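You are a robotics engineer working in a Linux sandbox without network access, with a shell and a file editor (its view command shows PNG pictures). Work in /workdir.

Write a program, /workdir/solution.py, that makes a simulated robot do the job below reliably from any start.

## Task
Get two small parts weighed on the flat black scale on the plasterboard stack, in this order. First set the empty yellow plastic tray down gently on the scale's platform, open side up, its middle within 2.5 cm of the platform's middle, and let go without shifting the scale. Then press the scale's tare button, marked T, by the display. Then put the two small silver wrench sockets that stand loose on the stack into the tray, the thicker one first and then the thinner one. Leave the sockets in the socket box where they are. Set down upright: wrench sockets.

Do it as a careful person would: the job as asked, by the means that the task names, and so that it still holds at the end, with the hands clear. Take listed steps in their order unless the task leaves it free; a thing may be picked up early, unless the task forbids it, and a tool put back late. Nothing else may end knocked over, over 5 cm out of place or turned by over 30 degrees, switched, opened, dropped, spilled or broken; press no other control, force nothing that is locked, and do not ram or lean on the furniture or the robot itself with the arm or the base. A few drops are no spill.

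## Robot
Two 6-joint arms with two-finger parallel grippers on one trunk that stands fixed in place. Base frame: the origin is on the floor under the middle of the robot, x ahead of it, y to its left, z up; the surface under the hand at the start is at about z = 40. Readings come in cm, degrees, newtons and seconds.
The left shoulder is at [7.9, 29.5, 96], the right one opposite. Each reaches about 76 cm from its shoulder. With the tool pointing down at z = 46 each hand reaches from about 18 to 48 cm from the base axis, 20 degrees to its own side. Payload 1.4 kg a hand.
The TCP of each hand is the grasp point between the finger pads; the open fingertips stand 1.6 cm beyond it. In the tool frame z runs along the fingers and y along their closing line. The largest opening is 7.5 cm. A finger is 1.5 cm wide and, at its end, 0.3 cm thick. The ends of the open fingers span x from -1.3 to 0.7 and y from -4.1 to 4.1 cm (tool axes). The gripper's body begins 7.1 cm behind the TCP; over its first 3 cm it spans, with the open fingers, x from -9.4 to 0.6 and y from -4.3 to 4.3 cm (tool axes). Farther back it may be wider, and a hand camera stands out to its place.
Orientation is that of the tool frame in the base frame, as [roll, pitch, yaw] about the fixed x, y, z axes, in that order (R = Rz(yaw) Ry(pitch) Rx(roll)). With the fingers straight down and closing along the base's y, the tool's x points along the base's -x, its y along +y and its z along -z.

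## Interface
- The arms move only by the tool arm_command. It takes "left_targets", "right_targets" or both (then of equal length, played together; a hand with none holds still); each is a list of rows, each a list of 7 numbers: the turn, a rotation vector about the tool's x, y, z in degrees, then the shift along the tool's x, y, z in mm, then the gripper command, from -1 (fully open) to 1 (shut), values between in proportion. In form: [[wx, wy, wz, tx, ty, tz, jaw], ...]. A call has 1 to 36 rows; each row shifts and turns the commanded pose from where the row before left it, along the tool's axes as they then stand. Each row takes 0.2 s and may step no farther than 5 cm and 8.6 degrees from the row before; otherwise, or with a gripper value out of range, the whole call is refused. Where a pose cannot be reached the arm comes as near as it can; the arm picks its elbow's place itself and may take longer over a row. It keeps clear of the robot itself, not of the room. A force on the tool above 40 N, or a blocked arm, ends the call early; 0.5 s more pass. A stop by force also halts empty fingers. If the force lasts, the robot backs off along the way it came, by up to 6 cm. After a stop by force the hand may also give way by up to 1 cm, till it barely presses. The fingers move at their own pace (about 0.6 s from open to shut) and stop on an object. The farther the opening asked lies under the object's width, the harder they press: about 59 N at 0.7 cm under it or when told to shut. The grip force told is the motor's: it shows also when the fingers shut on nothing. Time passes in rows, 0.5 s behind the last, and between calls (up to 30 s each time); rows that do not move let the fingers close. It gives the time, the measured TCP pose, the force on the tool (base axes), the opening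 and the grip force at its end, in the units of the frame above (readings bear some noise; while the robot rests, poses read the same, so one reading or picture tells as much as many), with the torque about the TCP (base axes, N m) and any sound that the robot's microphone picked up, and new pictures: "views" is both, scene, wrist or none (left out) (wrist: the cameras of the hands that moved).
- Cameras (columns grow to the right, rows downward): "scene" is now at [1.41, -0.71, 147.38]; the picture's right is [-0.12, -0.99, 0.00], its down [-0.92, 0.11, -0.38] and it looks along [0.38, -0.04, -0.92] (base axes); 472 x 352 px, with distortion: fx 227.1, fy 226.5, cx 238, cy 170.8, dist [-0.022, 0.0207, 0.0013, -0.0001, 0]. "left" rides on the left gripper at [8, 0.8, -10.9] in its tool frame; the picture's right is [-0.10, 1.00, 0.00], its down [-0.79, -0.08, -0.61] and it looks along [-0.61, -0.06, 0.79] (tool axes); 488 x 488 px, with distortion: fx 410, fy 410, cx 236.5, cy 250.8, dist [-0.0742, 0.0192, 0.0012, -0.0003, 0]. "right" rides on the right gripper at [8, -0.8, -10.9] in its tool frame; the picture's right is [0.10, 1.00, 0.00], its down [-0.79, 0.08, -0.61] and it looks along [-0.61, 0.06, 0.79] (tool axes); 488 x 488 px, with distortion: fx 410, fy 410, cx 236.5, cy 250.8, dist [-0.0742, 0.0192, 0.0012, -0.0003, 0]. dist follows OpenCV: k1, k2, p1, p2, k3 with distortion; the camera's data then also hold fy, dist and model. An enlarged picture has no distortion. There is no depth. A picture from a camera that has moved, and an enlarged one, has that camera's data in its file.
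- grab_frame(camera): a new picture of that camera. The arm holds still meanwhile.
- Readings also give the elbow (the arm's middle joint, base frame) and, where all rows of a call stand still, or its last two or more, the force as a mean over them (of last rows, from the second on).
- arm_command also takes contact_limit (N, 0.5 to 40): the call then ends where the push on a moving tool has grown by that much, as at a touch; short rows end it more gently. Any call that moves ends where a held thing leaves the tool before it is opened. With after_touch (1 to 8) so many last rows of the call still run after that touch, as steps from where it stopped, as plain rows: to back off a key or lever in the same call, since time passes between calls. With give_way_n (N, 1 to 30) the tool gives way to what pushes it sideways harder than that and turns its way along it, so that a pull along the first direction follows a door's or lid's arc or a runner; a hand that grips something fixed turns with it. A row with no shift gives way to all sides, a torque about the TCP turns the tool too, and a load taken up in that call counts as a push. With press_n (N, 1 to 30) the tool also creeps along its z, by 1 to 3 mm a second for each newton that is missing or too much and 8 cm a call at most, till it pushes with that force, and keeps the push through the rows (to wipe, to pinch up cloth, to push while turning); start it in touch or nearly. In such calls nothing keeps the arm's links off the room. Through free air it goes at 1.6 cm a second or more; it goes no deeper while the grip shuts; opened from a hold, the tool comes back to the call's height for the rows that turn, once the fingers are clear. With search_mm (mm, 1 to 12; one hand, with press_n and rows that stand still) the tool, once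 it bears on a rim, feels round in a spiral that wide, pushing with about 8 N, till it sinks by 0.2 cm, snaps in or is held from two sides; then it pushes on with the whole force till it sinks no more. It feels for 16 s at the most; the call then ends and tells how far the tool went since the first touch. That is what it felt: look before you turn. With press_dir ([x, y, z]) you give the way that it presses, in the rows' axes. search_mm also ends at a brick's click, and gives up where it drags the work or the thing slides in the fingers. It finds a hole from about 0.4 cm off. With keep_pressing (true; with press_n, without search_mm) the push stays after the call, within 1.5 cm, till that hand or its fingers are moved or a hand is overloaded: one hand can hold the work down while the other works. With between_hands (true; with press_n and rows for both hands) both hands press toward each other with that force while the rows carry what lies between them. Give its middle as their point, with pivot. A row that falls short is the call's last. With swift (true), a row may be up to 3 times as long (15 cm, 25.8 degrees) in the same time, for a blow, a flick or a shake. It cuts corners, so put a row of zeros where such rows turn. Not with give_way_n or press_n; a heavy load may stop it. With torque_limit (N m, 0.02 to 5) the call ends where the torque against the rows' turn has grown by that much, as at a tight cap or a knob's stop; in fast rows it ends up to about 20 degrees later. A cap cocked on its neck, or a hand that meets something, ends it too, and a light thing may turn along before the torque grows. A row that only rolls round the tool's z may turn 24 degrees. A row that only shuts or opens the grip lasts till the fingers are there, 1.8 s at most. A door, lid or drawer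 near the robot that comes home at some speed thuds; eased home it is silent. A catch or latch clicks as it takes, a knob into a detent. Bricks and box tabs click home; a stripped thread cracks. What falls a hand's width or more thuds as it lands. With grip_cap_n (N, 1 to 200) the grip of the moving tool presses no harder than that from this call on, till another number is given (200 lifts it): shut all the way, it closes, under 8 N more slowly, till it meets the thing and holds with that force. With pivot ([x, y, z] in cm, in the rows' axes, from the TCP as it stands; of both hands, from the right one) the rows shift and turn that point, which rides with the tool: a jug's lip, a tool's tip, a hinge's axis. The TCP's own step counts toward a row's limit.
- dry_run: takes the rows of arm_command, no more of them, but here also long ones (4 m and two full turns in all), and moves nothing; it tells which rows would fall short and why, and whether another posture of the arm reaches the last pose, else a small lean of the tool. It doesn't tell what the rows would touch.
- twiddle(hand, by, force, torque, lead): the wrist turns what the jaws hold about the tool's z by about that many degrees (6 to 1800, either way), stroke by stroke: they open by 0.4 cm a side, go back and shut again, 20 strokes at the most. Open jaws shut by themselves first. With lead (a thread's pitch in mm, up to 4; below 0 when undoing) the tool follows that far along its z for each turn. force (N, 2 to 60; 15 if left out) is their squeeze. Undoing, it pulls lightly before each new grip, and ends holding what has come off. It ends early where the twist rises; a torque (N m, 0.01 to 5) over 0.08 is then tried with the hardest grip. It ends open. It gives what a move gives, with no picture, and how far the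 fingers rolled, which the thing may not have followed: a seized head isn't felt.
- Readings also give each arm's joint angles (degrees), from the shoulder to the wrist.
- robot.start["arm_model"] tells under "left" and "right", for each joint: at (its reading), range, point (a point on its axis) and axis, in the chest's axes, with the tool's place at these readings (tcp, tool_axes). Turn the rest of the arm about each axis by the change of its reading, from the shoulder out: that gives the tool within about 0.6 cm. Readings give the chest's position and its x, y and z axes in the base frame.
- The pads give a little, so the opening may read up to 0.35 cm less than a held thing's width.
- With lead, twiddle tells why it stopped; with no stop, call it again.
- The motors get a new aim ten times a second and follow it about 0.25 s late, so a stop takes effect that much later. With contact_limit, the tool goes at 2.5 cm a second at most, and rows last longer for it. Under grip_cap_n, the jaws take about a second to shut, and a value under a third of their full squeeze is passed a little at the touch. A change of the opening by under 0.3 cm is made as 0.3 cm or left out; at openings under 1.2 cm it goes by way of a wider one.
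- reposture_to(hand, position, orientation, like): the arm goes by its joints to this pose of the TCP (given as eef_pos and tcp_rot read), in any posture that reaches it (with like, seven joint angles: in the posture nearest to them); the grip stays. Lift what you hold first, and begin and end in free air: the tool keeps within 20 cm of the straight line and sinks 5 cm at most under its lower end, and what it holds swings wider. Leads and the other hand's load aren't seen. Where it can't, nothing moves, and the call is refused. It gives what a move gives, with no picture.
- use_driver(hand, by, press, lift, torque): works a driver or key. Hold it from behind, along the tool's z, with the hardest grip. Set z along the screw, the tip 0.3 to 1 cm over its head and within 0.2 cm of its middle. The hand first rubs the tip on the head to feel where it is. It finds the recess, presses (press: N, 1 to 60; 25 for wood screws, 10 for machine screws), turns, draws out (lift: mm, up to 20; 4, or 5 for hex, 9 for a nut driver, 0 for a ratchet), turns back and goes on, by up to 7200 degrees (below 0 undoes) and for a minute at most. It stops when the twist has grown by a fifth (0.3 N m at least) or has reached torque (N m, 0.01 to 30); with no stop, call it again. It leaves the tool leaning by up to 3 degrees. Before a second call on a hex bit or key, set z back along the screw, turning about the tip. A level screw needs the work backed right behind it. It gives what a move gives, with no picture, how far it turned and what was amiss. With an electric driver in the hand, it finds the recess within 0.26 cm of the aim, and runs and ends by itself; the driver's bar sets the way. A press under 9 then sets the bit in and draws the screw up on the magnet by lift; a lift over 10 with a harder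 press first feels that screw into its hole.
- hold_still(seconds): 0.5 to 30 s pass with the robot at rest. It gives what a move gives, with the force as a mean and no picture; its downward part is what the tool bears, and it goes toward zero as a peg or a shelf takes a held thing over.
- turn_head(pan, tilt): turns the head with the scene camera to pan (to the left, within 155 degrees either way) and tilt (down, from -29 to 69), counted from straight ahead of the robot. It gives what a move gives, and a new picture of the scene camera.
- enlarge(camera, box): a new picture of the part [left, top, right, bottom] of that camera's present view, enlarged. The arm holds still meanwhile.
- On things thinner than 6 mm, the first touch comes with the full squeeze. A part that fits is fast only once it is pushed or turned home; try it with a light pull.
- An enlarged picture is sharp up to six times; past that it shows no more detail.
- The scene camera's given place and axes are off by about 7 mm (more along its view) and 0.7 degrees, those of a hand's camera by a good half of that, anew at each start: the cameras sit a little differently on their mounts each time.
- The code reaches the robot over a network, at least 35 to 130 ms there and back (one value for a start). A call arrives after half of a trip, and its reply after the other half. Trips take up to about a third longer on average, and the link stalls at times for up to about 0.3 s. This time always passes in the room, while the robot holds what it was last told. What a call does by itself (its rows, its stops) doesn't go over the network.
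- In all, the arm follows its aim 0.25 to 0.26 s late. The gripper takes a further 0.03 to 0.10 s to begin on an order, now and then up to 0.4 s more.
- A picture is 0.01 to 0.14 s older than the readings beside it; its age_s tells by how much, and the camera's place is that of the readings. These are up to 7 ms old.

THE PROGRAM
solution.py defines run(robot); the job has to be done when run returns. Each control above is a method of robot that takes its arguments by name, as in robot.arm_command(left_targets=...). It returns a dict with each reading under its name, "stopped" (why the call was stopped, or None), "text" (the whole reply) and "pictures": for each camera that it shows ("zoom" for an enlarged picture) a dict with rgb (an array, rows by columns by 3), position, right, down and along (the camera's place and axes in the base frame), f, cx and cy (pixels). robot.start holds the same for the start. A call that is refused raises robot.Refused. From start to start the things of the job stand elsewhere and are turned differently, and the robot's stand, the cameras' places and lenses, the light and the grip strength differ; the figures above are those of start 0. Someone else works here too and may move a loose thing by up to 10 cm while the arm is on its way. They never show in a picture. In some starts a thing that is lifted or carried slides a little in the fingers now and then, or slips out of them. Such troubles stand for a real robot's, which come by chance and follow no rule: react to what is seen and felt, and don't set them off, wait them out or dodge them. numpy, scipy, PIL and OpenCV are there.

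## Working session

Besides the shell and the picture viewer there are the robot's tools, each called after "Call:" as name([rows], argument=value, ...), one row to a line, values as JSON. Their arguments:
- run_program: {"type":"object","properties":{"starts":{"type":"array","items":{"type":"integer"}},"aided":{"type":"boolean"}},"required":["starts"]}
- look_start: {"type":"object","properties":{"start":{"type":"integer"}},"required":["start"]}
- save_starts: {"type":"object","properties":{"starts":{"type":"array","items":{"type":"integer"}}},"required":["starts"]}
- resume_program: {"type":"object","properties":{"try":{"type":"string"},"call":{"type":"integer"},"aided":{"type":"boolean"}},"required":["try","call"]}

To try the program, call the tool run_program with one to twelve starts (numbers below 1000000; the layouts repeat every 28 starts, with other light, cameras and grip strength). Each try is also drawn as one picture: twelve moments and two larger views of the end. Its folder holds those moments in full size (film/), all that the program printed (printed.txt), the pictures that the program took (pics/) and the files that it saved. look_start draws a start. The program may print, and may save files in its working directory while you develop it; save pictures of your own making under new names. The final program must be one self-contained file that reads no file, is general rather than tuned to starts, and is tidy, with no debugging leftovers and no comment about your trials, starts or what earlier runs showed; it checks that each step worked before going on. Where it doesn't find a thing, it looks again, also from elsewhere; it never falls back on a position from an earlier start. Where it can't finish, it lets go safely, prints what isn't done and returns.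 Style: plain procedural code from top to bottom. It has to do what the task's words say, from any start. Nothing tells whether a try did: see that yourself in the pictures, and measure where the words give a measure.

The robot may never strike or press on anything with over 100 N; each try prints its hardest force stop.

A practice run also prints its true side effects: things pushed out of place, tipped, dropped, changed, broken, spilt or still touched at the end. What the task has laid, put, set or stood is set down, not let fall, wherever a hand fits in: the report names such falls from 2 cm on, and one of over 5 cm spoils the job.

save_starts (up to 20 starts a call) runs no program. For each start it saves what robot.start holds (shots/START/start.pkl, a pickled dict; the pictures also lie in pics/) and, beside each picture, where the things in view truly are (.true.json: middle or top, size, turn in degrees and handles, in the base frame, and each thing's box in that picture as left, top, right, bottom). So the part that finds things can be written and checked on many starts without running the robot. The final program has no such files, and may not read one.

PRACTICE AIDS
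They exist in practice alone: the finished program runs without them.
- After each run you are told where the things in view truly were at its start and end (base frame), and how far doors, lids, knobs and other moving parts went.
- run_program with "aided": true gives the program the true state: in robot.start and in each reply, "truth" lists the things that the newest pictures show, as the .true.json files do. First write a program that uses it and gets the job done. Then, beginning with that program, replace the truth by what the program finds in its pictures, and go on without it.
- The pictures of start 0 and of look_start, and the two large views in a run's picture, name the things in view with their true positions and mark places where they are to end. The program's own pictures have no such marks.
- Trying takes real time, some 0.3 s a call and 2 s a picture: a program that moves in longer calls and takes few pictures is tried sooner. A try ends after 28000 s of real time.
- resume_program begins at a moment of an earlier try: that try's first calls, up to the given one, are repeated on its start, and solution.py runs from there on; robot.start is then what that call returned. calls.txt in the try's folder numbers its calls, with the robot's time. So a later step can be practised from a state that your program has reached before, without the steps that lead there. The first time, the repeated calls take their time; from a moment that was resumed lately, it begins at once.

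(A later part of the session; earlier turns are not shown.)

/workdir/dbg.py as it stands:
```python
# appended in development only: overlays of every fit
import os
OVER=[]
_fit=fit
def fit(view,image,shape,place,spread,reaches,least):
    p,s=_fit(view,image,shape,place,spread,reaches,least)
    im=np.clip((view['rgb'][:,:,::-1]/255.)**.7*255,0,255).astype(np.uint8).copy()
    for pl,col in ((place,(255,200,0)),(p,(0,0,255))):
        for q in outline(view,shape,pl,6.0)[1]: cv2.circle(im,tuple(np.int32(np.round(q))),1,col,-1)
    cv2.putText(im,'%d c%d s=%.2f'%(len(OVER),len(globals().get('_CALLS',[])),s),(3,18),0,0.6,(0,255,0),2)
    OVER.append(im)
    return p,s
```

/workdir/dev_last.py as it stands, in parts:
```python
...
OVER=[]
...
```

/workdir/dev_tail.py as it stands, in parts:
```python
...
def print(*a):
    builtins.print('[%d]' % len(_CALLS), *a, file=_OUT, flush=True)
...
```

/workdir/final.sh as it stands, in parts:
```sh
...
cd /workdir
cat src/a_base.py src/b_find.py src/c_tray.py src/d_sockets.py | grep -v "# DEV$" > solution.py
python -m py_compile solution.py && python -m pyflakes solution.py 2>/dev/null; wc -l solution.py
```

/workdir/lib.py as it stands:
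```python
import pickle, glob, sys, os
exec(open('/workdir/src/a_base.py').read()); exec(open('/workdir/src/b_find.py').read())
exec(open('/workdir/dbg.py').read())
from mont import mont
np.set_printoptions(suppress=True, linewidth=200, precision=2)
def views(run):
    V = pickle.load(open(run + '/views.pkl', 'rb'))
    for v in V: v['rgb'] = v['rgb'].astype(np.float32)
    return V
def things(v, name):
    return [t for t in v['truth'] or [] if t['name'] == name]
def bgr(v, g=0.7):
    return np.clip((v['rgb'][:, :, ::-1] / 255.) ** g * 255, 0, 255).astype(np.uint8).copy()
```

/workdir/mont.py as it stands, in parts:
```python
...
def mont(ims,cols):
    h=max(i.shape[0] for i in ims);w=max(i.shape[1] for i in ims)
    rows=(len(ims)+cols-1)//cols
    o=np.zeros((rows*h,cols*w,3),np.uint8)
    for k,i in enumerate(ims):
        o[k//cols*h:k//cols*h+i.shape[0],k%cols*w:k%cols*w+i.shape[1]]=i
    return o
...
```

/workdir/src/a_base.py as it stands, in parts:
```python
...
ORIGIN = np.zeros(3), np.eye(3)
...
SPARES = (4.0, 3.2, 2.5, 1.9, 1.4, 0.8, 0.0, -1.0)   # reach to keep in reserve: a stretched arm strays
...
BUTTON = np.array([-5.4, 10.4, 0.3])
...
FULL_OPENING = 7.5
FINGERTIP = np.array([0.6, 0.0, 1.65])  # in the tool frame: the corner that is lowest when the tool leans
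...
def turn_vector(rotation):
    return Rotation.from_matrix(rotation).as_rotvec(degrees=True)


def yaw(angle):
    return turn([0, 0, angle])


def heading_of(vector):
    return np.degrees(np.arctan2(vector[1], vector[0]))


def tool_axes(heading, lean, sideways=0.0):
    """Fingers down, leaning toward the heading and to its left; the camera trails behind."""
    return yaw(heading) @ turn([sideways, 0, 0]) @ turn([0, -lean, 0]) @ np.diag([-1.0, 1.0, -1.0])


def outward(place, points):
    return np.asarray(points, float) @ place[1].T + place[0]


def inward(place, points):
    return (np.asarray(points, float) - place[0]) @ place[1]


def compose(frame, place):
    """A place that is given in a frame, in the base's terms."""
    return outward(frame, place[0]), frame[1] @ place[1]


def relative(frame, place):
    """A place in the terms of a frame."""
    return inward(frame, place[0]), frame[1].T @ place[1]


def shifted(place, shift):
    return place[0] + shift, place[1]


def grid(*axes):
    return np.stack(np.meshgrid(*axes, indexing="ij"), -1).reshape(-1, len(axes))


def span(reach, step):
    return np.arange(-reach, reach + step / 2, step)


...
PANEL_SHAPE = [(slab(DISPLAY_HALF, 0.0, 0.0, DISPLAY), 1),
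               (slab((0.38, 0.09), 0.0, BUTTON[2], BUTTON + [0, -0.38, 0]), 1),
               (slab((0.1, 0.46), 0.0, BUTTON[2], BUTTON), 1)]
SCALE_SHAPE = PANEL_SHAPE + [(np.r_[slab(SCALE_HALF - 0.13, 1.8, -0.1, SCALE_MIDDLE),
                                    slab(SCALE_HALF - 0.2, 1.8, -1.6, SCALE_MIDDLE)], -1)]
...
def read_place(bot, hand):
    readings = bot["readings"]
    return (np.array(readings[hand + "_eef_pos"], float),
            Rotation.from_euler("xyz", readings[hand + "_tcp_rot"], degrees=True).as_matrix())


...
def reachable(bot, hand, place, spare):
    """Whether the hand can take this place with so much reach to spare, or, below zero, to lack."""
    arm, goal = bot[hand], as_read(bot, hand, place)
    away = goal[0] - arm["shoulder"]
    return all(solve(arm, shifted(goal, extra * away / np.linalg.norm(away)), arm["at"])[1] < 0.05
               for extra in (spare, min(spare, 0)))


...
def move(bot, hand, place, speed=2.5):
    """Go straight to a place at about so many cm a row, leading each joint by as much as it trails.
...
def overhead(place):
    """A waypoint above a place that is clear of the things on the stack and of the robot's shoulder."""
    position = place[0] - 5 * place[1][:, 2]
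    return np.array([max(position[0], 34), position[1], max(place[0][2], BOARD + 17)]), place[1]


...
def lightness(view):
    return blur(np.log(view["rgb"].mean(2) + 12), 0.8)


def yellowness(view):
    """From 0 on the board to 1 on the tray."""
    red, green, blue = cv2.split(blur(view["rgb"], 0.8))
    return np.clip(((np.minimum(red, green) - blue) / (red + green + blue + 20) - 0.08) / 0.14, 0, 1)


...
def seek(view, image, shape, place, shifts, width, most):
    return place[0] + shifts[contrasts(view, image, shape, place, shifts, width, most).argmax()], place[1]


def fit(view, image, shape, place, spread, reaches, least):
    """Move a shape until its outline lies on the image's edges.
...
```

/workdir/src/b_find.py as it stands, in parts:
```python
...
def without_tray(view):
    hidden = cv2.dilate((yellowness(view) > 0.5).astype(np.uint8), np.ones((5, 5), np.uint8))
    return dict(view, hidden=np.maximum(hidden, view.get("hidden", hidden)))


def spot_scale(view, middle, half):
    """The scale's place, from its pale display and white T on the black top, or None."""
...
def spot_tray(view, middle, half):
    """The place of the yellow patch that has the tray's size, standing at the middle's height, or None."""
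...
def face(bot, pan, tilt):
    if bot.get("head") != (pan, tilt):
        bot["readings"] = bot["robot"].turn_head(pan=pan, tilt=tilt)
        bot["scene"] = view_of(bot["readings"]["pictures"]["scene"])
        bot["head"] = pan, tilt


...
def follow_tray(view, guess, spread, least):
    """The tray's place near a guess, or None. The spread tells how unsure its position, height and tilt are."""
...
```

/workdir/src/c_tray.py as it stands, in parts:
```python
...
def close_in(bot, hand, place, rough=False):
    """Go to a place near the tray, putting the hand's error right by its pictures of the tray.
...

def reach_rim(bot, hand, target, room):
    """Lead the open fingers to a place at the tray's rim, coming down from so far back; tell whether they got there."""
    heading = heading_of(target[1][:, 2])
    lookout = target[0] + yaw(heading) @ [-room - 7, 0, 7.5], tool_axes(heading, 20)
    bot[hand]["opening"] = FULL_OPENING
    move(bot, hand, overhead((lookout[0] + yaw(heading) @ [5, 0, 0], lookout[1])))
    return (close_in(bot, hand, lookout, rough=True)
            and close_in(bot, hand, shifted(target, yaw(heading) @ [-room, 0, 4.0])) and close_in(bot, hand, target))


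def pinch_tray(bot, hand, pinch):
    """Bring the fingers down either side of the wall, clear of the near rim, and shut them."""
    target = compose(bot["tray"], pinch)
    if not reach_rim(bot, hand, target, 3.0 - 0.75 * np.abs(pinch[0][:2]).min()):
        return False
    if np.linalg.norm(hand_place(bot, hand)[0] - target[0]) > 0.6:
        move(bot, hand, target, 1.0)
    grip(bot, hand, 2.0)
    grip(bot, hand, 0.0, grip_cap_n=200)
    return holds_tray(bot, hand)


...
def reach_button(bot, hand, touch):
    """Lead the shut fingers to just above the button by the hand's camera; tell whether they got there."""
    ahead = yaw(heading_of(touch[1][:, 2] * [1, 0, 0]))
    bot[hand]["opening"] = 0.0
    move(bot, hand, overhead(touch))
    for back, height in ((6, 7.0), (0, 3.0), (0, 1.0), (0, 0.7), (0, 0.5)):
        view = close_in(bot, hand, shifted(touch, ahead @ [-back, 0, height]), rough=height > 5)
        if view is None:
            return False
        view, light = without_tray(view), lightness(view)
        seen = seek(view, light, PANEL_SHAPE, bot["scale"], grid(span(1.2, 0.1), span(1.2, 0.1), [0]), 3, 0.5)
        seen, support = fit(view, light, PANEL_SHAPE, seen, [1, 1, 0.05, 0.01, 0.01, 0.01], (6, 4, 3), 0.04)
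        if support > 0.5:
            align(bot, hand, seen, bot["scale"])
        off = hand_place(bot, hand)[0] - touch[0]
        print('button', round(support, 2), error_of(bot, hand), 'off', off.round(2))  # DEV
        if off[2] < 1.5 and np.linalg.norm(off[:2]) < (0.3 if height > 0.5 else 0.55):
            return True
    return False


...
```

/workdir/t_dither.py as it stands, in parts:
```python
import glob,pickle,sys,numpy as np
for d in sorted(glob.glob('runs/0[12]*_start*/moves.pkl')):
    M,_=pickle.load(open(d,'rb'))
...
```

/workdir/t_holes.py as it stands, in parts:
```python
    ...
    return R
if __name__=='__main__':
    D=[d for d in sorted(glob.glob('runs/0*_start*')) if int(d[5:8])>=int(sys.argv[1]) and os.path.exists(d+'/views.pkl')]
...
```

```bash
cd /workdir && cat t_show.py; cat t_panel.py; awk '/button plan/{p=1} /loose/{p=0} p' runs/030_start80/out.txt | grep -v "tray support" | cut -c1-200 | tail -18
```

```text
from lib import *
V=views(sys.argv[1]); lo,hi=int(sys.argv[2]),int(sys.argv[3]); cols=int(sys.argv[4]); sc=float(sys.argv[5])
ims=[]
for v in V:
    if lo<=v['call']<=hi:
        im=cv2.resize(bgr(v),None,fx=sc,fy=sc,interpolation=cv2.INTER_AREA); cv2.putText(im,str(v['call']),(3,16),0,.55,(0,255,0),2); ims.append(im)
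cv2.imwrite('v/a.png',mont(ims,cols))
from lib import *
V=views(sys.argv[1])
heads=[v for v in V if v['cam']=='scene' and np.ndim(v['half'])==0]
for v in heads:
    if v['half']>20 or v['half']<10: continue
    pan=things(v,'mixing scale pan'); tr=[t for t in things(v,'tees tray') if 'centre' in t]
    sc=spot_scale(v,v['middle'],(16,22))
    if sc and pan: print(v['call'],'scale err',sc[0]-pan[0]['top'],turn_vector(sc[1]))
    if tr and tr[0]['tilt']<1:
        t=follow_tray(v,(np.r_[tr[0]['centre'][:2],tr[0]['foot_top_z'][0]],yaw(2)),(3,.01,.01))
        if t: print(v['call'],'   tray err',t[0][:2]-tr[0]['centre'][:2],turn_vector(t[1]),tr[0]['yaw'])
v=[v for v in heads if v['half']==17 and abs(v['middle'][1]-3)<1][-1]
scale=spot_scale(v,v['middle'],(16,22)); tray=follow_tray(v,(scale[0]+[0,-1.5,0],scale[1]),(3,.01,.01))
OVER.clear(); ims=[]
for v in V:
    if v['cam']!='left' or v['call']<v0 if (v0:=30) and v['cam']=='left' else True: continue
    if v['points'] is not None or v['opening']>1: continue
    read=compose(v['tool'],relative(v['error'],ORIGIN)); mount=relative(v['tool'],v['place'])
    tool=read; w=dict(v,place=compose(tool,mount))
    seen=follow_tray(w,tray,(3,1.5,4))
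    tool=compose(tray,relative(seen,tool)); e1=relative(read,tool); ims.append(OVER[-1])
    w=without_tray(dict(v,place=compose(tool,mount)))
    light=lightness(w)
    s=seek(w,light,SCALE_SHAPE,scale,grid(span(1.2,.15),span(1.2,.15),span(.9,.3)),3,.5)
    s,sup=fit(w,light,SCALE_SHAPE,s,[1,1,1,.3,.3,.5],(8,6,4,3),.04); ims.append(OVER[-1])
    tool=compose(scale,relative(s,tool)); e2=relative(read,tool)
    print(v['call'],'tray',e1[0],turn_vector(e1[1]),'panel %.2f'%sup,e2[0],turn_vector(e2[1]))
cv2.imwrite('v/a.png',cv2.resize(mont(ims[:8],4),None,fx=.8,fy=.8,interpolation=cv2.INTER_AREA))
        miss [-0.09  0.    0.03] [-0.4  0.1  0.2]
[113] on tray ('err', [-1.13, -1.41, -0.01], [0.4, -1.4, -0.4])
[113] button 0.97 ('err', [-1.25, -1.19, 0.0], [0.4, -1.4, -0.4]) off [-0.24 -0.03  1.14]
   .114 170.7 l 6 {'press_n': 12, 'press_dir': ''} [47.94, 13.87, 42.92] F [-8.7, 2.5, 20.1] w 0.0 36.8  ['heard: click']
[114] pressed [-0.14 -0.13 -0.15] 1
   .115 172.5 l 6  [46.62, 14.24, 43.93] F [0.4, -0.4, -4.2] w 0.0 37.0  
        miss [-1.32  0.37 -1.98] [ 0.5 -0.1 -0.1]
   .116 175.3 l 11  [44.63, 15.16, 56.52] F [1.2, -1.2, -3.6] w 0.0 37.1  
        miss [ 0.13 -0.03  0.28] [ 0.5 -0.8  0.2]
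   .117 178.5 l 13  [28.86, 46.17, 72.17] F [1.0, -0.8, -2.2] w 0.0 36.9  
        miss [ 0.1  -0.03  0.13] [-0.1 -0.  -0.1]
[118] tray in scale [-0.12 -1.    0.  ] 0.6 ['TRUE', ([54.1, 2.1, 44.0], -178.0, [41.8, 46.3])]
[118] display 0.89 2.9
[119] tray in scale [-0.12 -1.    0.  ] 0.6 ['TRUE', ([54.1, 2.1, 44.0], -178.0, [41.8, 46.3])]
[120] hole [52.5 12.1 42.2] 1.24 0.66
[120] hole [54.4 12.  42.2] 1.35 0.64
[121] hole [41.4 27.7 40. ] 1.54 0.76
[121] hole [54.2 20.4 40. ] 1.71 0.74
```

```bash
cd /workdir && python t_show.py runs/030_start80 55 113 6 0.55; ls runs/030_start80 | head -5; ls runs/030_start80 | grep -c over_
```

```text
calls.txt
film
film.png
moves.pkl
out.txt
210
```

View /workdir/v/a.png

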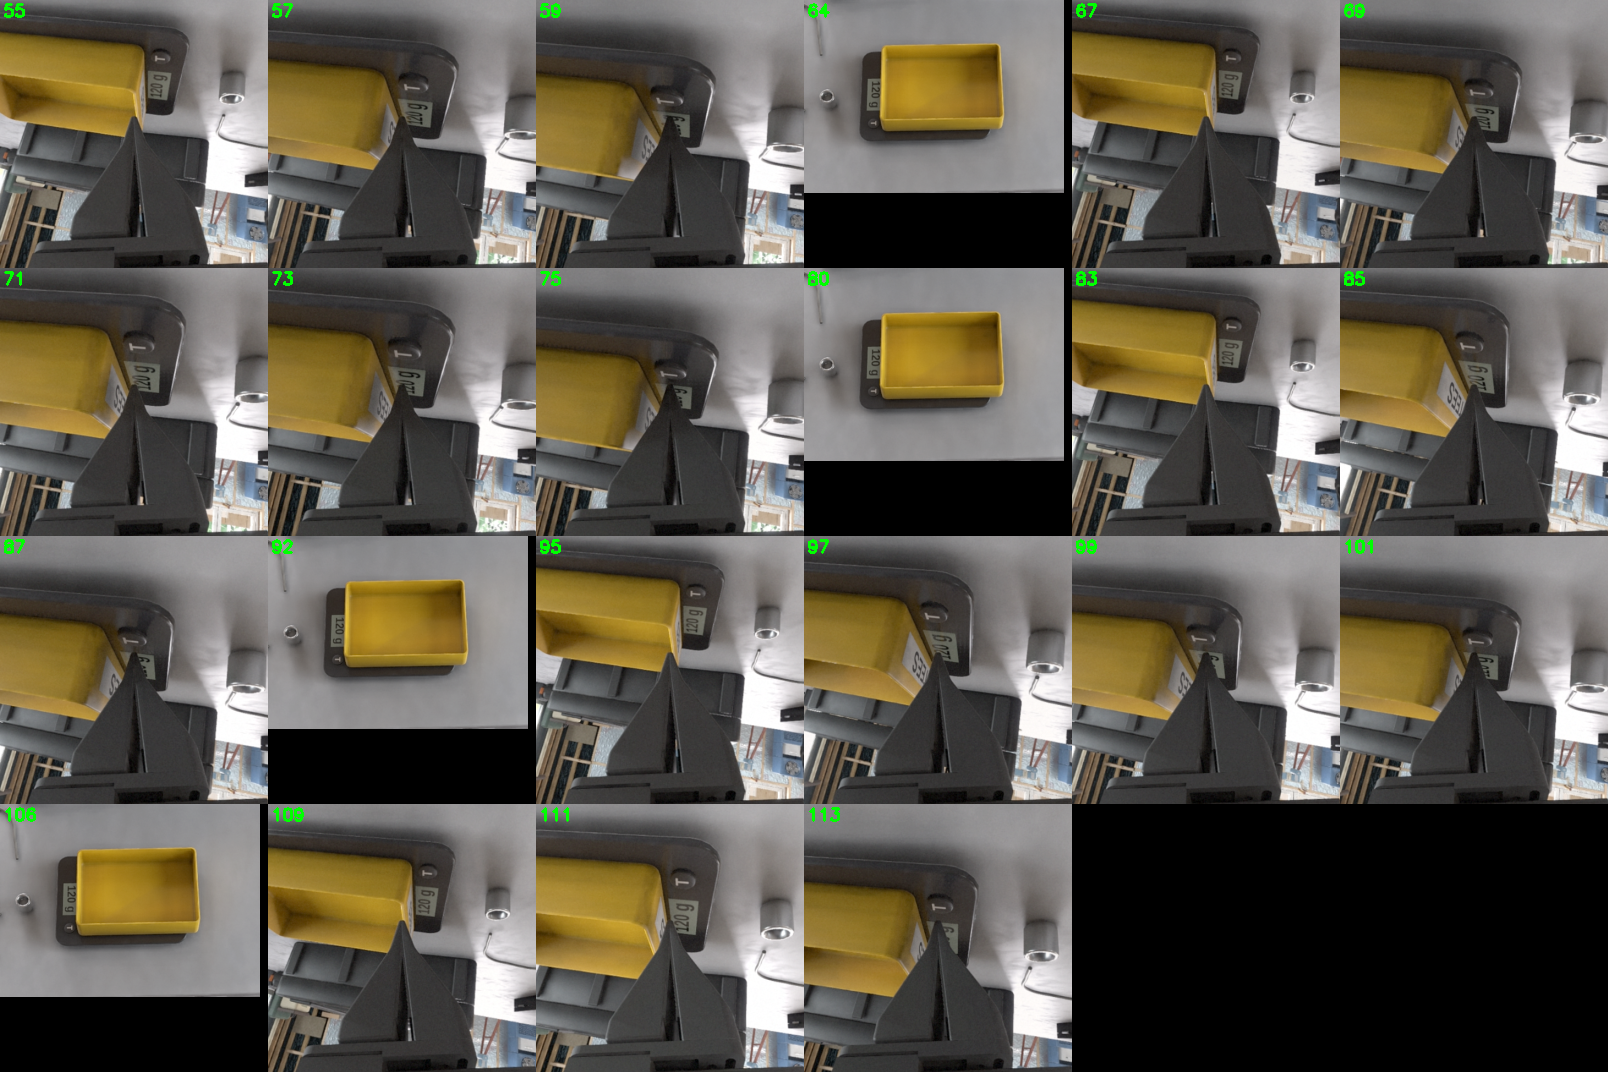

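```bash
cd /workdir && cat > t_btn.py <<'EOF'
from lib import *
run=sys.argv[1]; calls=[int(c) for c in sys.argv[2:]]
V=views(run); ims=[]
for c in calls:
    v=[v for v in V if v['call']==c][0]
    h=[x for x in V if x['cam']=='scene' and x['call']<c and np.ndim(x['half'])==0 and x['half']==17][-1]
    scale=spot_scale(h,h['middle'],(16,22)); tray=spot_tray(h,scale[0],(16,22))
    OVER.clear()
    seen=follow_tray(v,tray,(3,1.5,4),0.6); ims+=OVER[:1]+OVER[-1:]
    y=np.repeat((yellowness(v)*255).astype(np.uint8)[...,None],3,2); ims.append(y)
    print(c,seen[0]-tray[0],turn_vector(seen[1]@tray[1].T))
cv2.imwrite('v/a.png',mont(ims,3))
EOF
python t_btn.py runs/030_start80 55 109
```

```text
tray support [0.14 0.76 0.72 0.74]
55 [-0.21  0.28 -2.14] [ 0.61 -2.62 -1.39]
tray support [0.8  0.82 0.83 0.81]
109 [-1.78  0.68 -1.19] [2.16 1.51 0.38]
```

View /workdir/v/a.png

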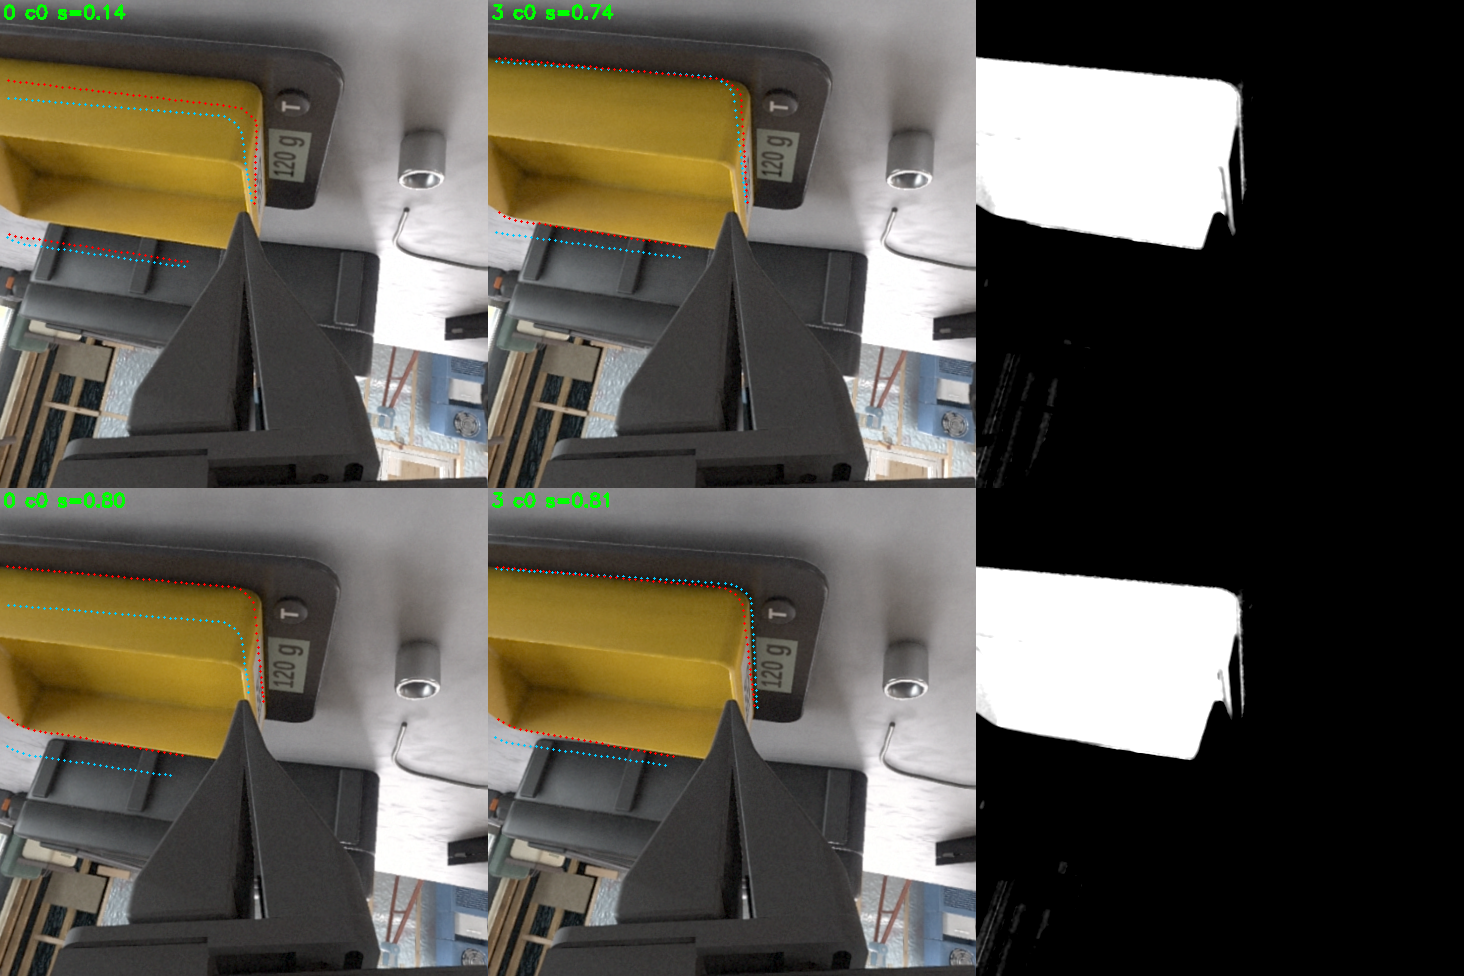

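```bash
cd /workdir && python - <<'EOF'
import glob,re,numpy as np
for d in sorted(glob.glob('runs/02[3-9]_start*')+glob.glob('runs/03*_start*')):
    try: L=open(d+'/out.txt').read().split('\n')
    except: continue
    plan=[l.split('plan')[1] for l in L if 'button plan' in l]
    pr=[l.split('pressed')[1] for l in L if 'pressed' in l]
    sup=[l.split()[2] for l in L if re.match(r'\[\d+\] button \d',l)]
    if plan: print(d[5:],plan[0],len(plan),pr[:2],' '.join(sup[:6]))
EOF
```

```text
023_start15  2.0 15 left 1 [' [ 0.17 -0.22 -0.53] 1'] 0.9 0.94 1.0
023_start20  2.0 15 left 1 [' [ 0.09 -0.05 -0.42] 1'] 0.97 0.98 0.96
023_start46  2.0 21 left 1 [' [-0.21  0.09  0.01] 1'] 0.95 0.96 0.96
023_start53  2.0 15 left 1 [' [ 0.1  -0.08 -0.11] 1'] 0.98 0.98 0.94
023_start55  2.0 15 left 1 [' [ 0.1  -0.04 -0.13] 1'] 0.97 1.0 0.91
023_start66  2.0 27 left 1 [' [-0.17  0.12 -0.24] 1'] 0.98 0.97 0.91
026_start15  2.6 15 left 1 [' [-0.05 -0.09 -0.21] 1'] 0.85 0.94 1.0
026_start43  2.6 21 left 1 [' [-0.05 -0.07 -0.22] 1'] 0.96 0.96 0.97
026_start66  2.6 27 left 1 [' [-0.15  0.11 -0.18] 1'] 0.97 0.97 0.94
026_start80  2.6 27 left 1 [' [-0.22  0.1   0.06] 1'] 0.98 0.98 0.96 0.91
028_start112  4.0 15 left 1 [' [-0.04 -0.04 -0.05] 1'] 0.9 0.97 0.9
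028_start113  4.0 15 left 1 [' [ 0.04 -0.04  0.08] 1'] 0.97 0.98 0.96
028_start114  4.0 15 left 1 [' [ 0.14 -0.02 -0.06] 1'] 0.98 0.98 0.97
028_start115  4.0 15 left 1 [' [ 0.32 -0.11 -0.47] 1'] 0.98 0.94 0.97
028_start116  4.0 15 left 1 [' [ 0.23 -0.18 -0.37] 1'] 0.94 0.98 0.97
028_start122  4.0 27 left 1 [' [ 0.15 -0.09 -0.14] 1'] 0.98 0.98 0.94
028_start127  4.0 21 left 1 [' [ 0.06 -0.06 -0.29] 1'] 0.92 0.98 0.97
028_start130  4.0 21 left 1 [' [ 0.   -0.09 -0.22] 1'] 0.98 0.96 0.93
028_start136  4.0 27 left 1 [' [-0.06 -0.02  0.1 ] 1'] 0.96 0.95 0.97
028_start138  4.0 15 left 1 [' [-0.04 -0.03 -0.38] 1'] 0.0 1.0 0.94 0.93
029_start130  4.0 21 left 1 [' [-0.04  0.13 -0.19] 1'] 0.97 0.94 0.93
029_start15  4.0 21 left 1 [' [ 0.24 -0.13 -0.23] 1'] 0.94 0.96 0.97
029_start150  4.0 27 left 1 [' [-0.03 -0.1  -0.19] 1'] 0.98 0.98 0.93
029_start155  4.0 21 left 1 [' [ 0.25 -0.12 -0.19] 1'] 0.95 0.96 0.97
029_start158  4.0 33 left 1 [' [-0.04  0.11 -0.24] 1'] 0.96 0.95 0.94
029_start164  4.0 33 left 1 [' [ 0.07 -0.06 -0.11] 1'] 0.98 0.98 0.95
029_start166  4.0 15 left 1 [' [-0.49  0.2  -0.33] 1'] 0.91 0.96 0.97 0.92
030_start164  4.0 33 left 1 [' [-0.24  0.08 -0.06] 1'] 0.98 0.95 0.93
030_start80  3.2 33 left 5 [' [ 0.57 -0.14  0.8 ] 0', ' [ 0.39 -0.29  0.7 ] 0'] 0.62 0.64 0.7 0.62 0.68 0.73
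```

```bash
cd /workdir && cat > t_btn2.py <<'EOF'
from lib import *
import re, builtins
from multiprocessing import Pool
_p=builtins.print
def print(*a): pass
def collect(run):
    L=open(run+'/out.txt').read().split('\n'); V=views(run); M={m['call']:m for m in pickle.load(open(run+'/moves.pkl','rb'))[0]}
    out=[]; cur=None
    for l in L:
        m=re.match(r'\[(\d+)\] (.*)',l)
        if not m: continue
        c=int(m[1])
        if m[2].startswith('button plan'):
            h=[x for x in V if x['cam']=='scene' and x['call']<=c and np.ndim(x['half'])==0 and x['half']==17][-1]
            scale=spot_scale(h,h['middle'],(16,22)); tray=spot_tray(h,scale[0],(16,22)); cur=dict(run=run,scale=scale,tray=tray,views=[],lean=m[2].split()[3])
        elif m[2].startswith('button ') : cur['views'].append({k:v for k,v in [v for v in V if v['call']==c][0].items() if k!='truth'})
        elif m[2].startswith('pressed'):
            r=M[c]['read']; cur['press']=read_place({'readings':r},M[c]['hand']); cur['click']='click' in r['text']; out.append(cur)
    return out
if not os.path.exists('btn.pkl'):
    runs=[d for d in sorted(glob.glob('runs/02[3-9]_start*')+glob.glob('runs/03*_start*')) if os.path.exists(d+'/moves.pkl')]
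    pickle.dump(sum(Pool(8).map(collect,runs),[]),open('btn.pkl','wb'))
D=pickle.load(open('btn.pkl','rb'))
def v0(view,scale,tray,rough):
    view,light=without_tray(view),lightness(view)
    seen = seek(view, light, PANEL_SHAPE, scale, grid(span(1.2, 0.1), span(1.2, 0.1), [0]), 3, 0.5)
    return fit(view, light, PANEL_SHAPE, seen, [1, 1, 0.05, 0.01, 0.01, 0.01], (6, 4, 3), 0.04)
def v1(view,scale,tray,rough,zs=1.0):
    view,light=without_tray(view),lightness(view)
    ray=outward(scale,BUTTON)-view['place'][0]; ray/=abs(ray[2])
    seen = seek(view, light, PANEL_SHAPE, scale, grid(span(1.2, 0.1), span(1.2, 0.1), span(2.4 if rough else 0.8,0.4))@np.array([[1,0,0],[0,1,0],ray]), 3, 0.5)
    return fit(view, light, PANEL_SHAPE, seen, [1, 1, zs, 0.01, 0.01, 0.01], (6, 4, 3), 0.04)
def one(a):
    d,f=a; err=d['views'][0]['error']; log=[]
    for i,v in enumerate(d['views']):
        read=compose(v['tool'],relative(v['error'],ORIGIN)); mount=relative(v['tool'],v['place'])
        tool=compose(read,err)
        seen=follow_tray(dict(v,place=compose(tool,mount)),d['tray'],(3,1.5,4) if i==0 else (1.5,.5,1),.6)
        if seen: tool=compose(d['tray'],relative(seen,tool))
        seen,s=globals()[f](dict(v,place=compose(tool,mount)),d['scale'],d['tray'],i==0)
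        if s>.5: tool=compose(d['scale'],relative(seen,tool))
        err=relative(read,tool); log.append((s,inward(d['scale'],outward(compose(d['press'],err),FINGERTIP))-BUTTON))
    return log
if __name__=='__main__':
    for f in sys.argv[1:]:
        R=Pool(8).map(one,[(d,f) for d in D]); _p(f)
        for d,log in zip(D,R):
            if 'start80' in d['run'] or log[-1][0]<.85: _p(d['run'][5:],d['lean'],d['click'],*['%.2f %s'%l for l in log])
        for k in (0,1,-1):
            A=np.array([log[k][1] for d,log in zip(D,R) if d['click']]); _p(k,A.mean(0),A.std(0),np.abs(A-A.mean(0)).max(0),'support',np.sort([log[k][0] for d,log in zip(D,R)])[:6])
EOF
nproc; time python t_btn2.py v0 v1
```

```text
2multiprocessing.pool.RemoteTraceback: 
"""
Traceback (most recent call last):
  File "/workdir/t_btn2.py", line 15, in collect
    scale=spot_scale(h,h['middle'],(16,22)); tray=spot_tray(h,scale[0],(16,22)); cur=dict(run=run,scale=scale,tray=tray,views=[],lean=m[2].split()[3])
                                                              ~~~~~^^^
TypeError: 'NoneType' object is not subscriptable
"""

The above exception was the direct cause of the following exception:

Traceback (most recent call last):
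  File "/workdir/t_btn2.py", line 22, in <module>
    pickle.dump(sum(Pool(8).map(collect,runs),[]),open('btn.pkl','wb'))
                    ~~~~~~~~~~~^^^^^^^^^^^^^^
TypeError: 'NoneType' object is not subscriptable

real	0m3.980s
user	0m3.618s
sys	0m3.384s
```

```bash
cd /workdir && python - <<'EOF'
t=open('t_btn2.py').read()
t=t.replace("scale=spot_scale(h,h['middle'],(16,22)); tray","scale=spot_scale(h,h['middle'],(16,22))\n            if scale is None:\n                _p('none',run,c); g=next(s for s in (spot_scale(x,x['middle'],(16,22)) for x in V if x['cam']=='scene' and np.ndim(x['half'])==0 and x['half']==17) if s); scale=fit(without_tray(h), lightness(h), SCALE_SHAPE, g,[1, 1, 0.01, 0.01, 0.01, 3], (12, 8, 6, 4, 3), 0.04)[0]\n            tray").replace('Pool(8)','Pool(2)')
open('t_btn2.py','w').write(t)
EOF
time OMP_NUM_THREADS=1 python t_btn2.py v0 v1
```

```text
none runs/028_start113 45
tray support [0.85 0.85 0.99 0.78]
tray support [0.96 0.7  0.96 0.97]
tray support [1.   0.7  0.99 0.99]
tray support [0.74 1.   1.   1.  ]
tray support [0.99 1.   1.   1.  ]
tray support [0.9  0.84 0.86 0.91]
tray support [1. 1. 1. 1.]
tray support [1.   0.99 0.99 0.99]
tray support [0.99 0.99 1.   0.99]
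tray support [0.87 0.84 0.99 0.85]
tray support [0.96 0.69 0.96 0.98]
tray support [1. 1. 1. 1.]
tray support [0.09 0.8  0.79 0.8 ]
tray support [0.79 0.79 0.98 0.75]
tray support [0.97 0.52 0.9  0.98]
tray support [0.99 0.97 0.99 0.97]
tray support [1. 1. 1. 1.]
tray support [0.94 0.66 0.96 0.68]
tray support [0.99 0.98 1.   0.99]
tray support [1. 1. 1. 1.]
tray support [1.   0.99 1.   1.  ]
tray support [0.98 0.99 0.99 0.99]
tray support [1. 1. 1. 1.]
tray support [0.98 0.97 0.98 0.98]
tray support [1.   0.99 0.99 0.99]
tray support [1.   0.82 1.   0.81]
tray support [0.99 1.   1.   0.99]
tray support [1. 1. 1. 1.]
tray support [0.66 1.   1.   1.  ]
tray support [1. 1. 1. 1.]
tray support [0.98 0.98 0.98 0.97]
tray support [1.   1.   1.   0.98]
tray support [0.41 0.76 0.95 0.76]
tray support [0.98 1.   0.99 0.93]
tray support [0.98 1.   0.92 0.97]
tray support [1. 1. 1. 1.]
tray support [1. 1. 1. 1.]
tray support [0.99 0.99 0.99 0.98]
tray support [0.99 1.   0.99 1.  ]
tray support [0.15 0.76 0.92 0.74]
tray support [0.98 0.98 0.97 0.98]
tray support [1.   1.   0.93 1.  ]
tray support [0.14 0.76 0.72 0.74]
tray support [0.99 0.95 0.93 0.93]
tray support [0.92 0.9  0.89 0.91]
tray support [0.12 0.76 0.74 0.73]
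tray support [0.87 0.94 0.89 0.97]
tray support [0.91 0.91 0.89 0.9 ]
tray support [0.94 0.93 0.93 0.94]
tray support [0.76 1.   1.   1.  ]
tray support [0.99 1.   1.   1.  ]
tray support [0.99 0.99 0.99 1.  ]
tray support [1.   1.   0.82 1.  ]
tray support [1.   1.   0.99 1.  ]
tray support [0.97 0.98 0.97 1.  ]
tray support [0.5 1.  1.  1. ]
tray support [0.95 0.95 0.96 0.96]
tray support [0.98 0.99 0.96 0.99]
tray support [0.48 0.78 1.   0.91]
tray support [1. 1. 1. 1.]
tray support [0.99 0.98 0.99 0.98]
tray support [1. 1. 1. 1.]
tray support [1.   1.   0.98 0.98]
tray support [0.96 0.97 0.99 1.  ]
tray support [1. 1. 1. 1.]
tray support [1. 1. 1. 1.]
tray support [0.98 1.   0.98 1.  ]
tray support [1. 1. 1. 1.]
tray support [1. 1. 1. 1.]
tray support [1.   0.99 1.   0.99]
tray support [1. 1. 1. 1.]
tray support [1. 1. 1. 1.]
tray support [0.98 0.99 0.98 0.99]
tray support [1. 1. 1. 1.]
tray support [1.   1.   0.99 1.  ]
tray support [0.93 0.96 0.92 0.93]
tray support [1.  1.  0.9 1. ]
tray support [1. 1. 1. 1.]
tray support [0.99 0.99 0.99 0.99]
tray support [1. 1. 1. 1.]
tray support [1. 1. 1. 1.]
tray support [0.97 0.97 1.   0.97]
tray support [0.74 1.   1.   0.78]
tray support [0.94 0.89 0.91 0.91]
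tray support [1. 1. 1. 1.]
tray support [0.99 1.   0.98 1.  ]
tray support [0.93 0.67 0.95 0.92]
tray support [1.   0.98 1.   0.97]
tray support [0.81 1.   1.   1.  ]
tray support [0.99 0.99 0.98 0.99]
tray support [0.98 0.99 0.99 0.98]
tray support [0.16 0.69 0.96 0.75]
tray support [0.98 0.73 0.98 0.74]
tray support [1.   1.   0.99 1.  ]
tray support [0.81 0.79 0.77 0.77]
tray support [0.82 0.92 0.83 0.94]
tray support [0.91 0.91 0.91 0.91]
tray support [0.78 0.78 0.76 0.75]
tray support [0.83 0.94 0.85 0.91]
tray support [0.91 0.9  0.91 0.89]
tray support [0.91 0.94 0.94 0.94]
tray support [0.8  0.82 0.83 0.81]
tray support [0.99 0.99 1.   0.98]
tray support [0.99 0.99 0.99 0.99]
v0
026_start80 27 True 0.95 [ 0.43  0.76 -0.14] 0.98 [-0.02  0.14 -0.03] 0.92 [-0.23  0.2   0.08] 0.91 [-0.31  0.22  0.09]
030_start80 33 False 0.59 [2.14 0.09 1.47] 0.68 [ 1.1  -0.15  0.84] 0.69 [ 0.86 -0.07  0.68]
030_start80 33 False 0.62 [ 1.78 -0.14  1.61] 0.67 [ 0.77 -0.03  0.79] 0.69 [ 0.75 -0.23  0.99] 0.67 [ 0.27 -0.21  0.79]
030_start80 33 False 0.67 [ 0.47 -0.96  1.  ] 0.69 [ 0.27 -0.03  0.48] 0.82 [0.23 0.19 0.38]
030_start80 33 False 0.71 [ 1.04 -1.22  0.87] 0.67 [ 0.7  -0.82  0.45] 0.62 [ 0.65 -0.53  0.35] 0.74 [ 0.65 -0.55  0.37]
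030_start80 27 True 0.90 [ 0.43  0.58 -0.49] 0.95 [-0.01  0.06 -0.31] 0.94 [-0.18  0.   -0.17]
0 [ 0.21  0.37 -0.18] [0.2 0.2 0.2] [0.49 0.44 0.35] support [0.59 0.62 0.67 0.71 0.85 0.9 ]
1 [ 0.03  0.11 -0.23] [0.16 0.09 0.15] [0.48 0.29 0.3 ] support [0.67 0.67 0.68 0.69 0.93 0.94]
-1 [-0.03  0.08 -0.19] [0.18 0.11 0.16] [0.49 0.24 0.32] support [0.67 0.69 0.74 0.82 0.88 0.9 ]
tray support [0.76 1.   1.   1.  ]
tray support [1.   0.99 1.   1.  ]
tray support [0.97 0.99 0.95 0.99]
tray support [1.   1.   0.82 1.  ]
tray support [1.   1.   0.99 1.  ]
tray support [0.97 0.97 1.   1.  ]
tray support [0.5 1.  1.  1. ]
tray support [0.97 0.94 0.95 0.93]
tray support [0.95 0.98 0.96 0.96]
tray support [0.48 0.78 1.   0.91]
tray support [1. 1. 1. 1.]
tray support [1.   0.99 0.98 1.  ]
tray support [1. 1. 1. 1.]
tray support [1.   0.99 0.98 0.99]
tray support [1.   0.98 1.   0.97]
tray support [1. 1. 1. 1.]
tray support [0.99 0.99 0.99 0.99]
tray support [0.99 0.99 0.99 0.99]
tray support [1. 1. 1. 1.]
tray support [1. 1. 1. 1.]
tray support [1. 1. 1. 1.]
tray support [1. 1. 1. 1.]
tray support [1. 1. 1. 1.]
tray support [0.99 0.99 0.99 0.99]
tray support [1. 1. 1. 1.]
tray support [1.   1.   0.99 1.  ]
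tray support [0.96 0.91 0.92 0.96]
tray support [1.  1.  0.9 1. ]
tray support [1. 1. 1. 1.]
tray support [0.99 0.98 0.99 0.99]
tray support [1. 1. 1. 1.]
tray support [1.   0.99 0.99 1.  ]
tray support [1.   1.   1.   0.97]
tray support [0.74 1.   1.   0.78]
tray support [0.91 0.92 0.89 0.91]
tray support [1.   1.   0.99 1.  ]
tray support [0.99 1.   0.98 1.  ]
tray support [0.94 0.94 0.95 0.67]
tray support [1.   0.97 0.99 1.  ]
tray support [0.81 1.   1.   1.  ]
tray support [0.98 0.98 0.99 0.97]
tray support [0.97 0.97 0.97 0.99]
tray support [0.16 0.69 0.96 0.75]
tray support [0.98 0.75 0.98 0.74]
tray support [1.   1.   0.99 1.  ]
tray support [0.81 0.79 0.77 0.77]
tray support [0.81 0.92 0.82 0.92]
tray support [0.93 0.92 0.92 0.92]
tray support [0.78 0.78 0.76 0.75]
tray support [0.83 0.93 0.84 0.83]
tray support [0.95 0.9  0.91 0.92]
tray support [0.94 0.93 0.94 0.94]
tray support [0.8  0.82 0.83 0.81]
tray support [0.99 0.99 0.98 0.98]
tray support [0.99 0.99 0.99 0.98]
tray support [0.85 0.85 0.99 0.78]
tray support [0.95 0.73 0.95 0.94]
tray support [1.  0.7 1.  1. ]
tray support [0.74 1.   1.   1.  ]
tray support [1. 1. 1. 1.]
tray support [0.91 0.84 0.9  0.9 ]
tray support [1. 1. 1. 1.]
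tray support [0.99 0.99 1.   0.99]
tray support [0.99 1.   1.   0.99]
tray support [0.87 0.84 0.99 0.85]
tray support [0.96 0.75 0.96 0.7 ]
tray support [1.   0.72 1.   1.  ]
tray support [0.09 0.8  0.79 0.8 ]
tray support [0.84 0.75 0.98 0.9 ]
tray support [0.96 0.61 0.9  0.97]
tray support [0.98 0.98 0.98 0.98]
tray support [1. 1. 1. 1.]
tray support [0.92 0.69 0.95 0.66]
tray support [1.   0.98 0.98 0.96]
tray support [1. 1. 1. 1.]
tray support [0.97 0.98 0.99 0.99]
tray support [0.98 0.98 0.98 0.98]
tray support [1. 1. 1. 1.]
tray support [0.98 0.98 0.74 1.  ]
tray support [0.99 0.99 0.99 1.  ]
tray support [1.   0.82 1.   0.81]
tray support [1.   1.   0.99 0.99]
tray support [1. 1. 1. 1.]
tray support [0.66 1.   1.   1.  ]
tray support [0.68 1.   1.   1.  ]
tray support [0.93 0.97 0.96 0.96]
tray support [0.99 1.   1.   1.  ]
tray support [0.41 0.76 0.95 0.76]
tray support [0.99 0.77 0.98 0.98]
tray support [0.99 0.98 0.92 0.99]
tray support [1. 1. 1. 1.]
tray support [0.99 0.99 0.99 1.  ]
tray support [0.99 0.99 0.99 0.99]
tray support [0.99 1.   0.99 1.  ]
tray support [0.15 0.76 0.92 0.74]
tray support [0.98 0.97 0.97 0.97]
tray support [1.   1.   0.91 1.  ]
tray support [0.14 0.76 0.72 0.74]
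tray support [0.9  0.98 0.9  0.88]
tray support [0.91 0.88 0.9  0.9 ]
tray support [0.12 0.76 0.74 0.73]
tray support [0.97 0.95 0.88 0.98]
tray support [0.9  0.88 0.9  0.89]
tray support [0.9  0.93 0.93 0.94]
v1
026_start80 27 True 0.97 [-0.01  0.81  0.24] 0.95 [-0.06  0.16  0.03] 0.92 [-0.28  0.22  0.12] 0.95 [-0.92  0.36  0.48]
030_start80 33 False 0.76 [1.47 0.15 1.95] 0.68 [-0.1  -0.19  1.5 ] 0.74 [ 0.08 -0.04  1.08]
030_start80 33 False 0.62 [ 1.67 -0.14  1.68] 0.88 [ 1.6  -0.3   0.28] 0.71 [ 1.58 -0.22  0.52] 0.78 [ 2.14 -0.27 -0.08]
030_start80 33 False 0.68 [ 0.67 -0.96  0.86] 0.72 [ 1.45 -0.43 -0.25] 0.94 [ 1.73 -0.14 -0.35]
030_start80 33 False 0.68 [ 0.93 -1.23  0.94] 0.79 [ 1.98 -0.85 -0.29] 0.88 [ 2.06 -0.59 -0.33] 0.89 [ 1.84 -0.55 -0.18]
030_start80 27 True 0.95 [-0.08  0.64 -0.05] 0.97 [-0.27  0.1  -0.07] 0.97 [-0.29  0.03 -0.09]
0 [ 0.07  0.42 -0.04] [0.56 0.24 0.51] [1.71 0.66 1.44] support [0.62 0.68 0.68 0.76 0.89 0.91]
1 [ 0.07  0.1  -0.28] [0.21 0.1  0.18] [0.62 0.32 0.35] support [0.68 0.72 0.79 0.88 0.93 0.94]
-1 [-0.17  0.12 -0.06] [0.28 0.12 0.27] [0.75 0.24 0.85] support [0.74 0.78 0.89 0.89 0.9  0.91]
real	0m13.329s
user	0m20.702s
sys	0m3.154s
```

```bash
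cd /workdir && python - <<'EOF'
def sub(path, old, new):
    t=open(path).read(); assert t.count(old)==1,(path,old,t.count(old)); open(path,'w').write(t.replace(old,new))
t=open('src/c_tray.py').read()
a=t.index('def reach_rim'); b=t.index('def pinch_tray')
t=t[:a]+'''def sight_tray(bot, hand, heading):
    """Find the hand's error roughly, from a place where its camera sees the whole tray."""
    lookout = overhead((bot["tray"][0] + yaw(heading) @ [-9, 0, 0], tool_axes(heading, 15)))
    return move(bot, hand, lookout) and close_in(bot, hand, lookout, rough=True)


def reach_rim(bot, hand, target, room):
    """Lead the open fingers to a place at the tray's rim, coming down from so far back; tell whether they got there."""
    heading = heading_of(target[1][:, 2])
    bot[hand]["opening"] = FULL_OPENING
    return sight_tray(bot, hand, heading) and all(close_in(bot, hand, shifted(target, yaw(heading) @ [-back, 0, height]))
                                                  for back, height in ((room + 4, 7.0), (room, 4.0), (0, 0)))


'''+t[b:]
open('src/c_tray.py','w').write(t)
sub('src/c_tray.py','''    ahead = yaw(heading_of(touch[1][:, 2] * [1, 0, 0]))
    bot[hand]["opening"] = 0.0
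    move(bot, hand, overhead(touch))
    for back, height in ((6, 7.0), (0, 3.0), (0, 1.0), (0, 0.7), (0, 0.5)):
        view = close_in(bot, hand, shifted(touch, ahead @ [-back, 0, height]), rough=height > 5)
''','''    bot[hand]["opening"] = 0.0
    if not sight_tray(bot, hand, 0):
        return False
    for back, height in ((4, 8.0), (0, 3.0), (0, 1.0), (0, 0.7), (0, 0.5)):
        view = close_in(bot, hand, shifted(touch, [-back, 0, height]))
''')
EOF
sed -n '/^def close_in/,/^def sight/p' src/c_tray.py; python - <<'EOF'
import json,glob,numpy as np
ys=[]
for f in sorted(glob.glob('/workdir/shots/*/*scene*.true.json')+glob.glob('/workdir/shots/*/pics/*scene*.true.json')):
    T=json.load(open(f)); T=T if isinstance(T,list) else T.get('things',T)
    s=[t for t in T if t['name']=='mixing scale pan']; r=[t for t in T if t['name']=='tees tray' and 'centre' in t]
    ys.append((f.split('/')[3], s and (s[0]['top'][:2],s[0].get('yaw')), r and (r[0]['centre'][:2],r[0]['yaw'])))
for y in ys[:30]: print(y)
EOF
```

```text
def close_in(bot, hand, place, rough=False):
    """Go to a place near the tray, putting the hand's error right by its pictures of the tray.

    Returns the last picture, or None if the hand was stopped or the tray is not where it should be.
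    """
    before = bot[hand]["error"]
    for _ in range(3):
        if not move(bot, hand, place, 1.2):
            break
        view = hand_view(bot, hand)
        seen = follow_tray(view, bot["tray"], (3, 1.5, 4) if rough else (1.5, 0.5, 1), 0.6)
        if seen is None:
            break
        align(bot, hand, seen, bot["tray"])
        print('on tray', error_of(bot, hand))  # DEV
        if np.linalg.norm(bot[hand]["error"][0] - before[0]) > (4.5 if rough else 3.0):
            break
        if rough or np.linalg.norm(hand_place(bot, hand)[0] - place[0]) < 1.3:
            return dict(view, place=camera_place(bot, hand))
    bot[hand]["error"] = before
    return None


def sight_tray(bot, hand, heading):
('0', ([49.0, 3.2], -178.0), ([51.5, -28.3], -178.0))
('1', ([49.0, 8.2], -178.0), ([51.7, -17.8], -178.0))
('10', ([54.0, 3.2], -178.0), ([58.7, -26.8], -178.0))
('11', ([49.0, 3.2], -178.0), ([56.3, -20.9], -178.0))
('12', ([44.1, 3.2], -178.0), ([44.0, -18.8], -178.0))
('13', ([49.0, 3.2], -178.0), ([53.2, -30.0], -178.0))
('14', ([49.1, 3.2], -178.0), ([53.9, -30.3], -178.0))
('15', ([49.0, -1.8], -178.0), ([55.7, -30.9], -178.0))
('16', ([49.1, 3.2], -178.0), ([56.3, -18.1], -178.0))
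('17', ([44.0, 3.2], -178.0), ([47.8, -31.1], -178.0))
('18', ([54.0, 3.2], -178.0), ([54.1, -19.8], -178.0))
('19', ([44.0, 3.2], -178.0), ([51.0, -28.7], -178.0))
('2', ([44.1, 3.2], -178.0), ([48.7, -23.5], -178.0))
('20', ([49.0, 8.2], -178.0), ([58.2, -19.2], -178.0))
('21', ([49.0, 8.2], -178.0), ([52.4, -19.0], -178.0))
('22', ([49.0, 3.2], -178.0), ([48.7, -21.8], -178.0))
('23', ([44.1, 3.2], -178.0), ([48.0, -30.9], -178.0))
('24', ([54.1, 3.2], -178.0), ([48.7, -23.6], -178.0))
('25', ([49.0, 3.2], -178.0), ([55.6, -28.2], -178.0))
('26', ([49.0, 3.2], -178.0), ([47.3, -30.5], -178.0))
('27', ([49.1, 3.2], -178.0), ([57.0, -23.6], -178.0))
('28', ([49.0, 3.2], -178.0), ([51.5, -28.3], -178.0))
('29', ([49.1, 8.2], -178.0), ([51.7, -17.8], -178.0))
('3', ([44.1, 3.2], -178.0), ([46.9, -25.3], -178.0))
('30', ([44.0, 3.2], -178.0), ([48.7, -23.5], -178.0))
('31', ([44.0, 3.2], -178.0), ([46.9, -25.3], -178.0))
('32', ([44.1, 3.2], -178.0), ([49.9, -19.2], -178.0))
('33', ([49.0, -1.8], -178.0), ([55.3, -32.9], -178.0))
('34', ([49.0, 3.2], -178.0), ([57.3, -25.1], -178.0))
('35', ([49.0, 3.2], -178.0), ([54.5, -23.9], -178.0))
```

```bash
cd /workdir && python - <<'EOF'
def sub(path, old, new):
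    t=open(path).read(); assert t.count(old)==1,(path,old,t.count(old)); open(path,'w').write(t.replace(old,new))
sub('src/c_tray.py','''    lookout = overhead((bot["tray"][0] + yaw(heading) @ [-9, 0, 0], tool_axes(heading, 15)))
    return move(bot, hand, lookout) and close_in(bot, hand, lookout, rough=True)
''','''    for back, lean in ((9, 15), (12, 20), (15, 25), (18, 30)):
        lookout = overhead((bot["tray"][0] + yaw(heading) @ [-back, 0, 0], tool_axes(heading, lean)))
        if reachable(bot, hand, lookout, SPARES[0]):
            break
    return close_in(bot, hand, lookout, rough=True)
''')
sub('src/c_tray.py','''        if not move(bot, hand, place, 1.2):
            break
        view = hand_view''','''        if not move(bot, hand, place, 2.5 if rough else 1.2):
            break
        view = hand_view''')
EOF
./build.sh src/a_base.py src/b_find.py src/c_tray.py src/d_sockets.py
```

```text
(no output)
```

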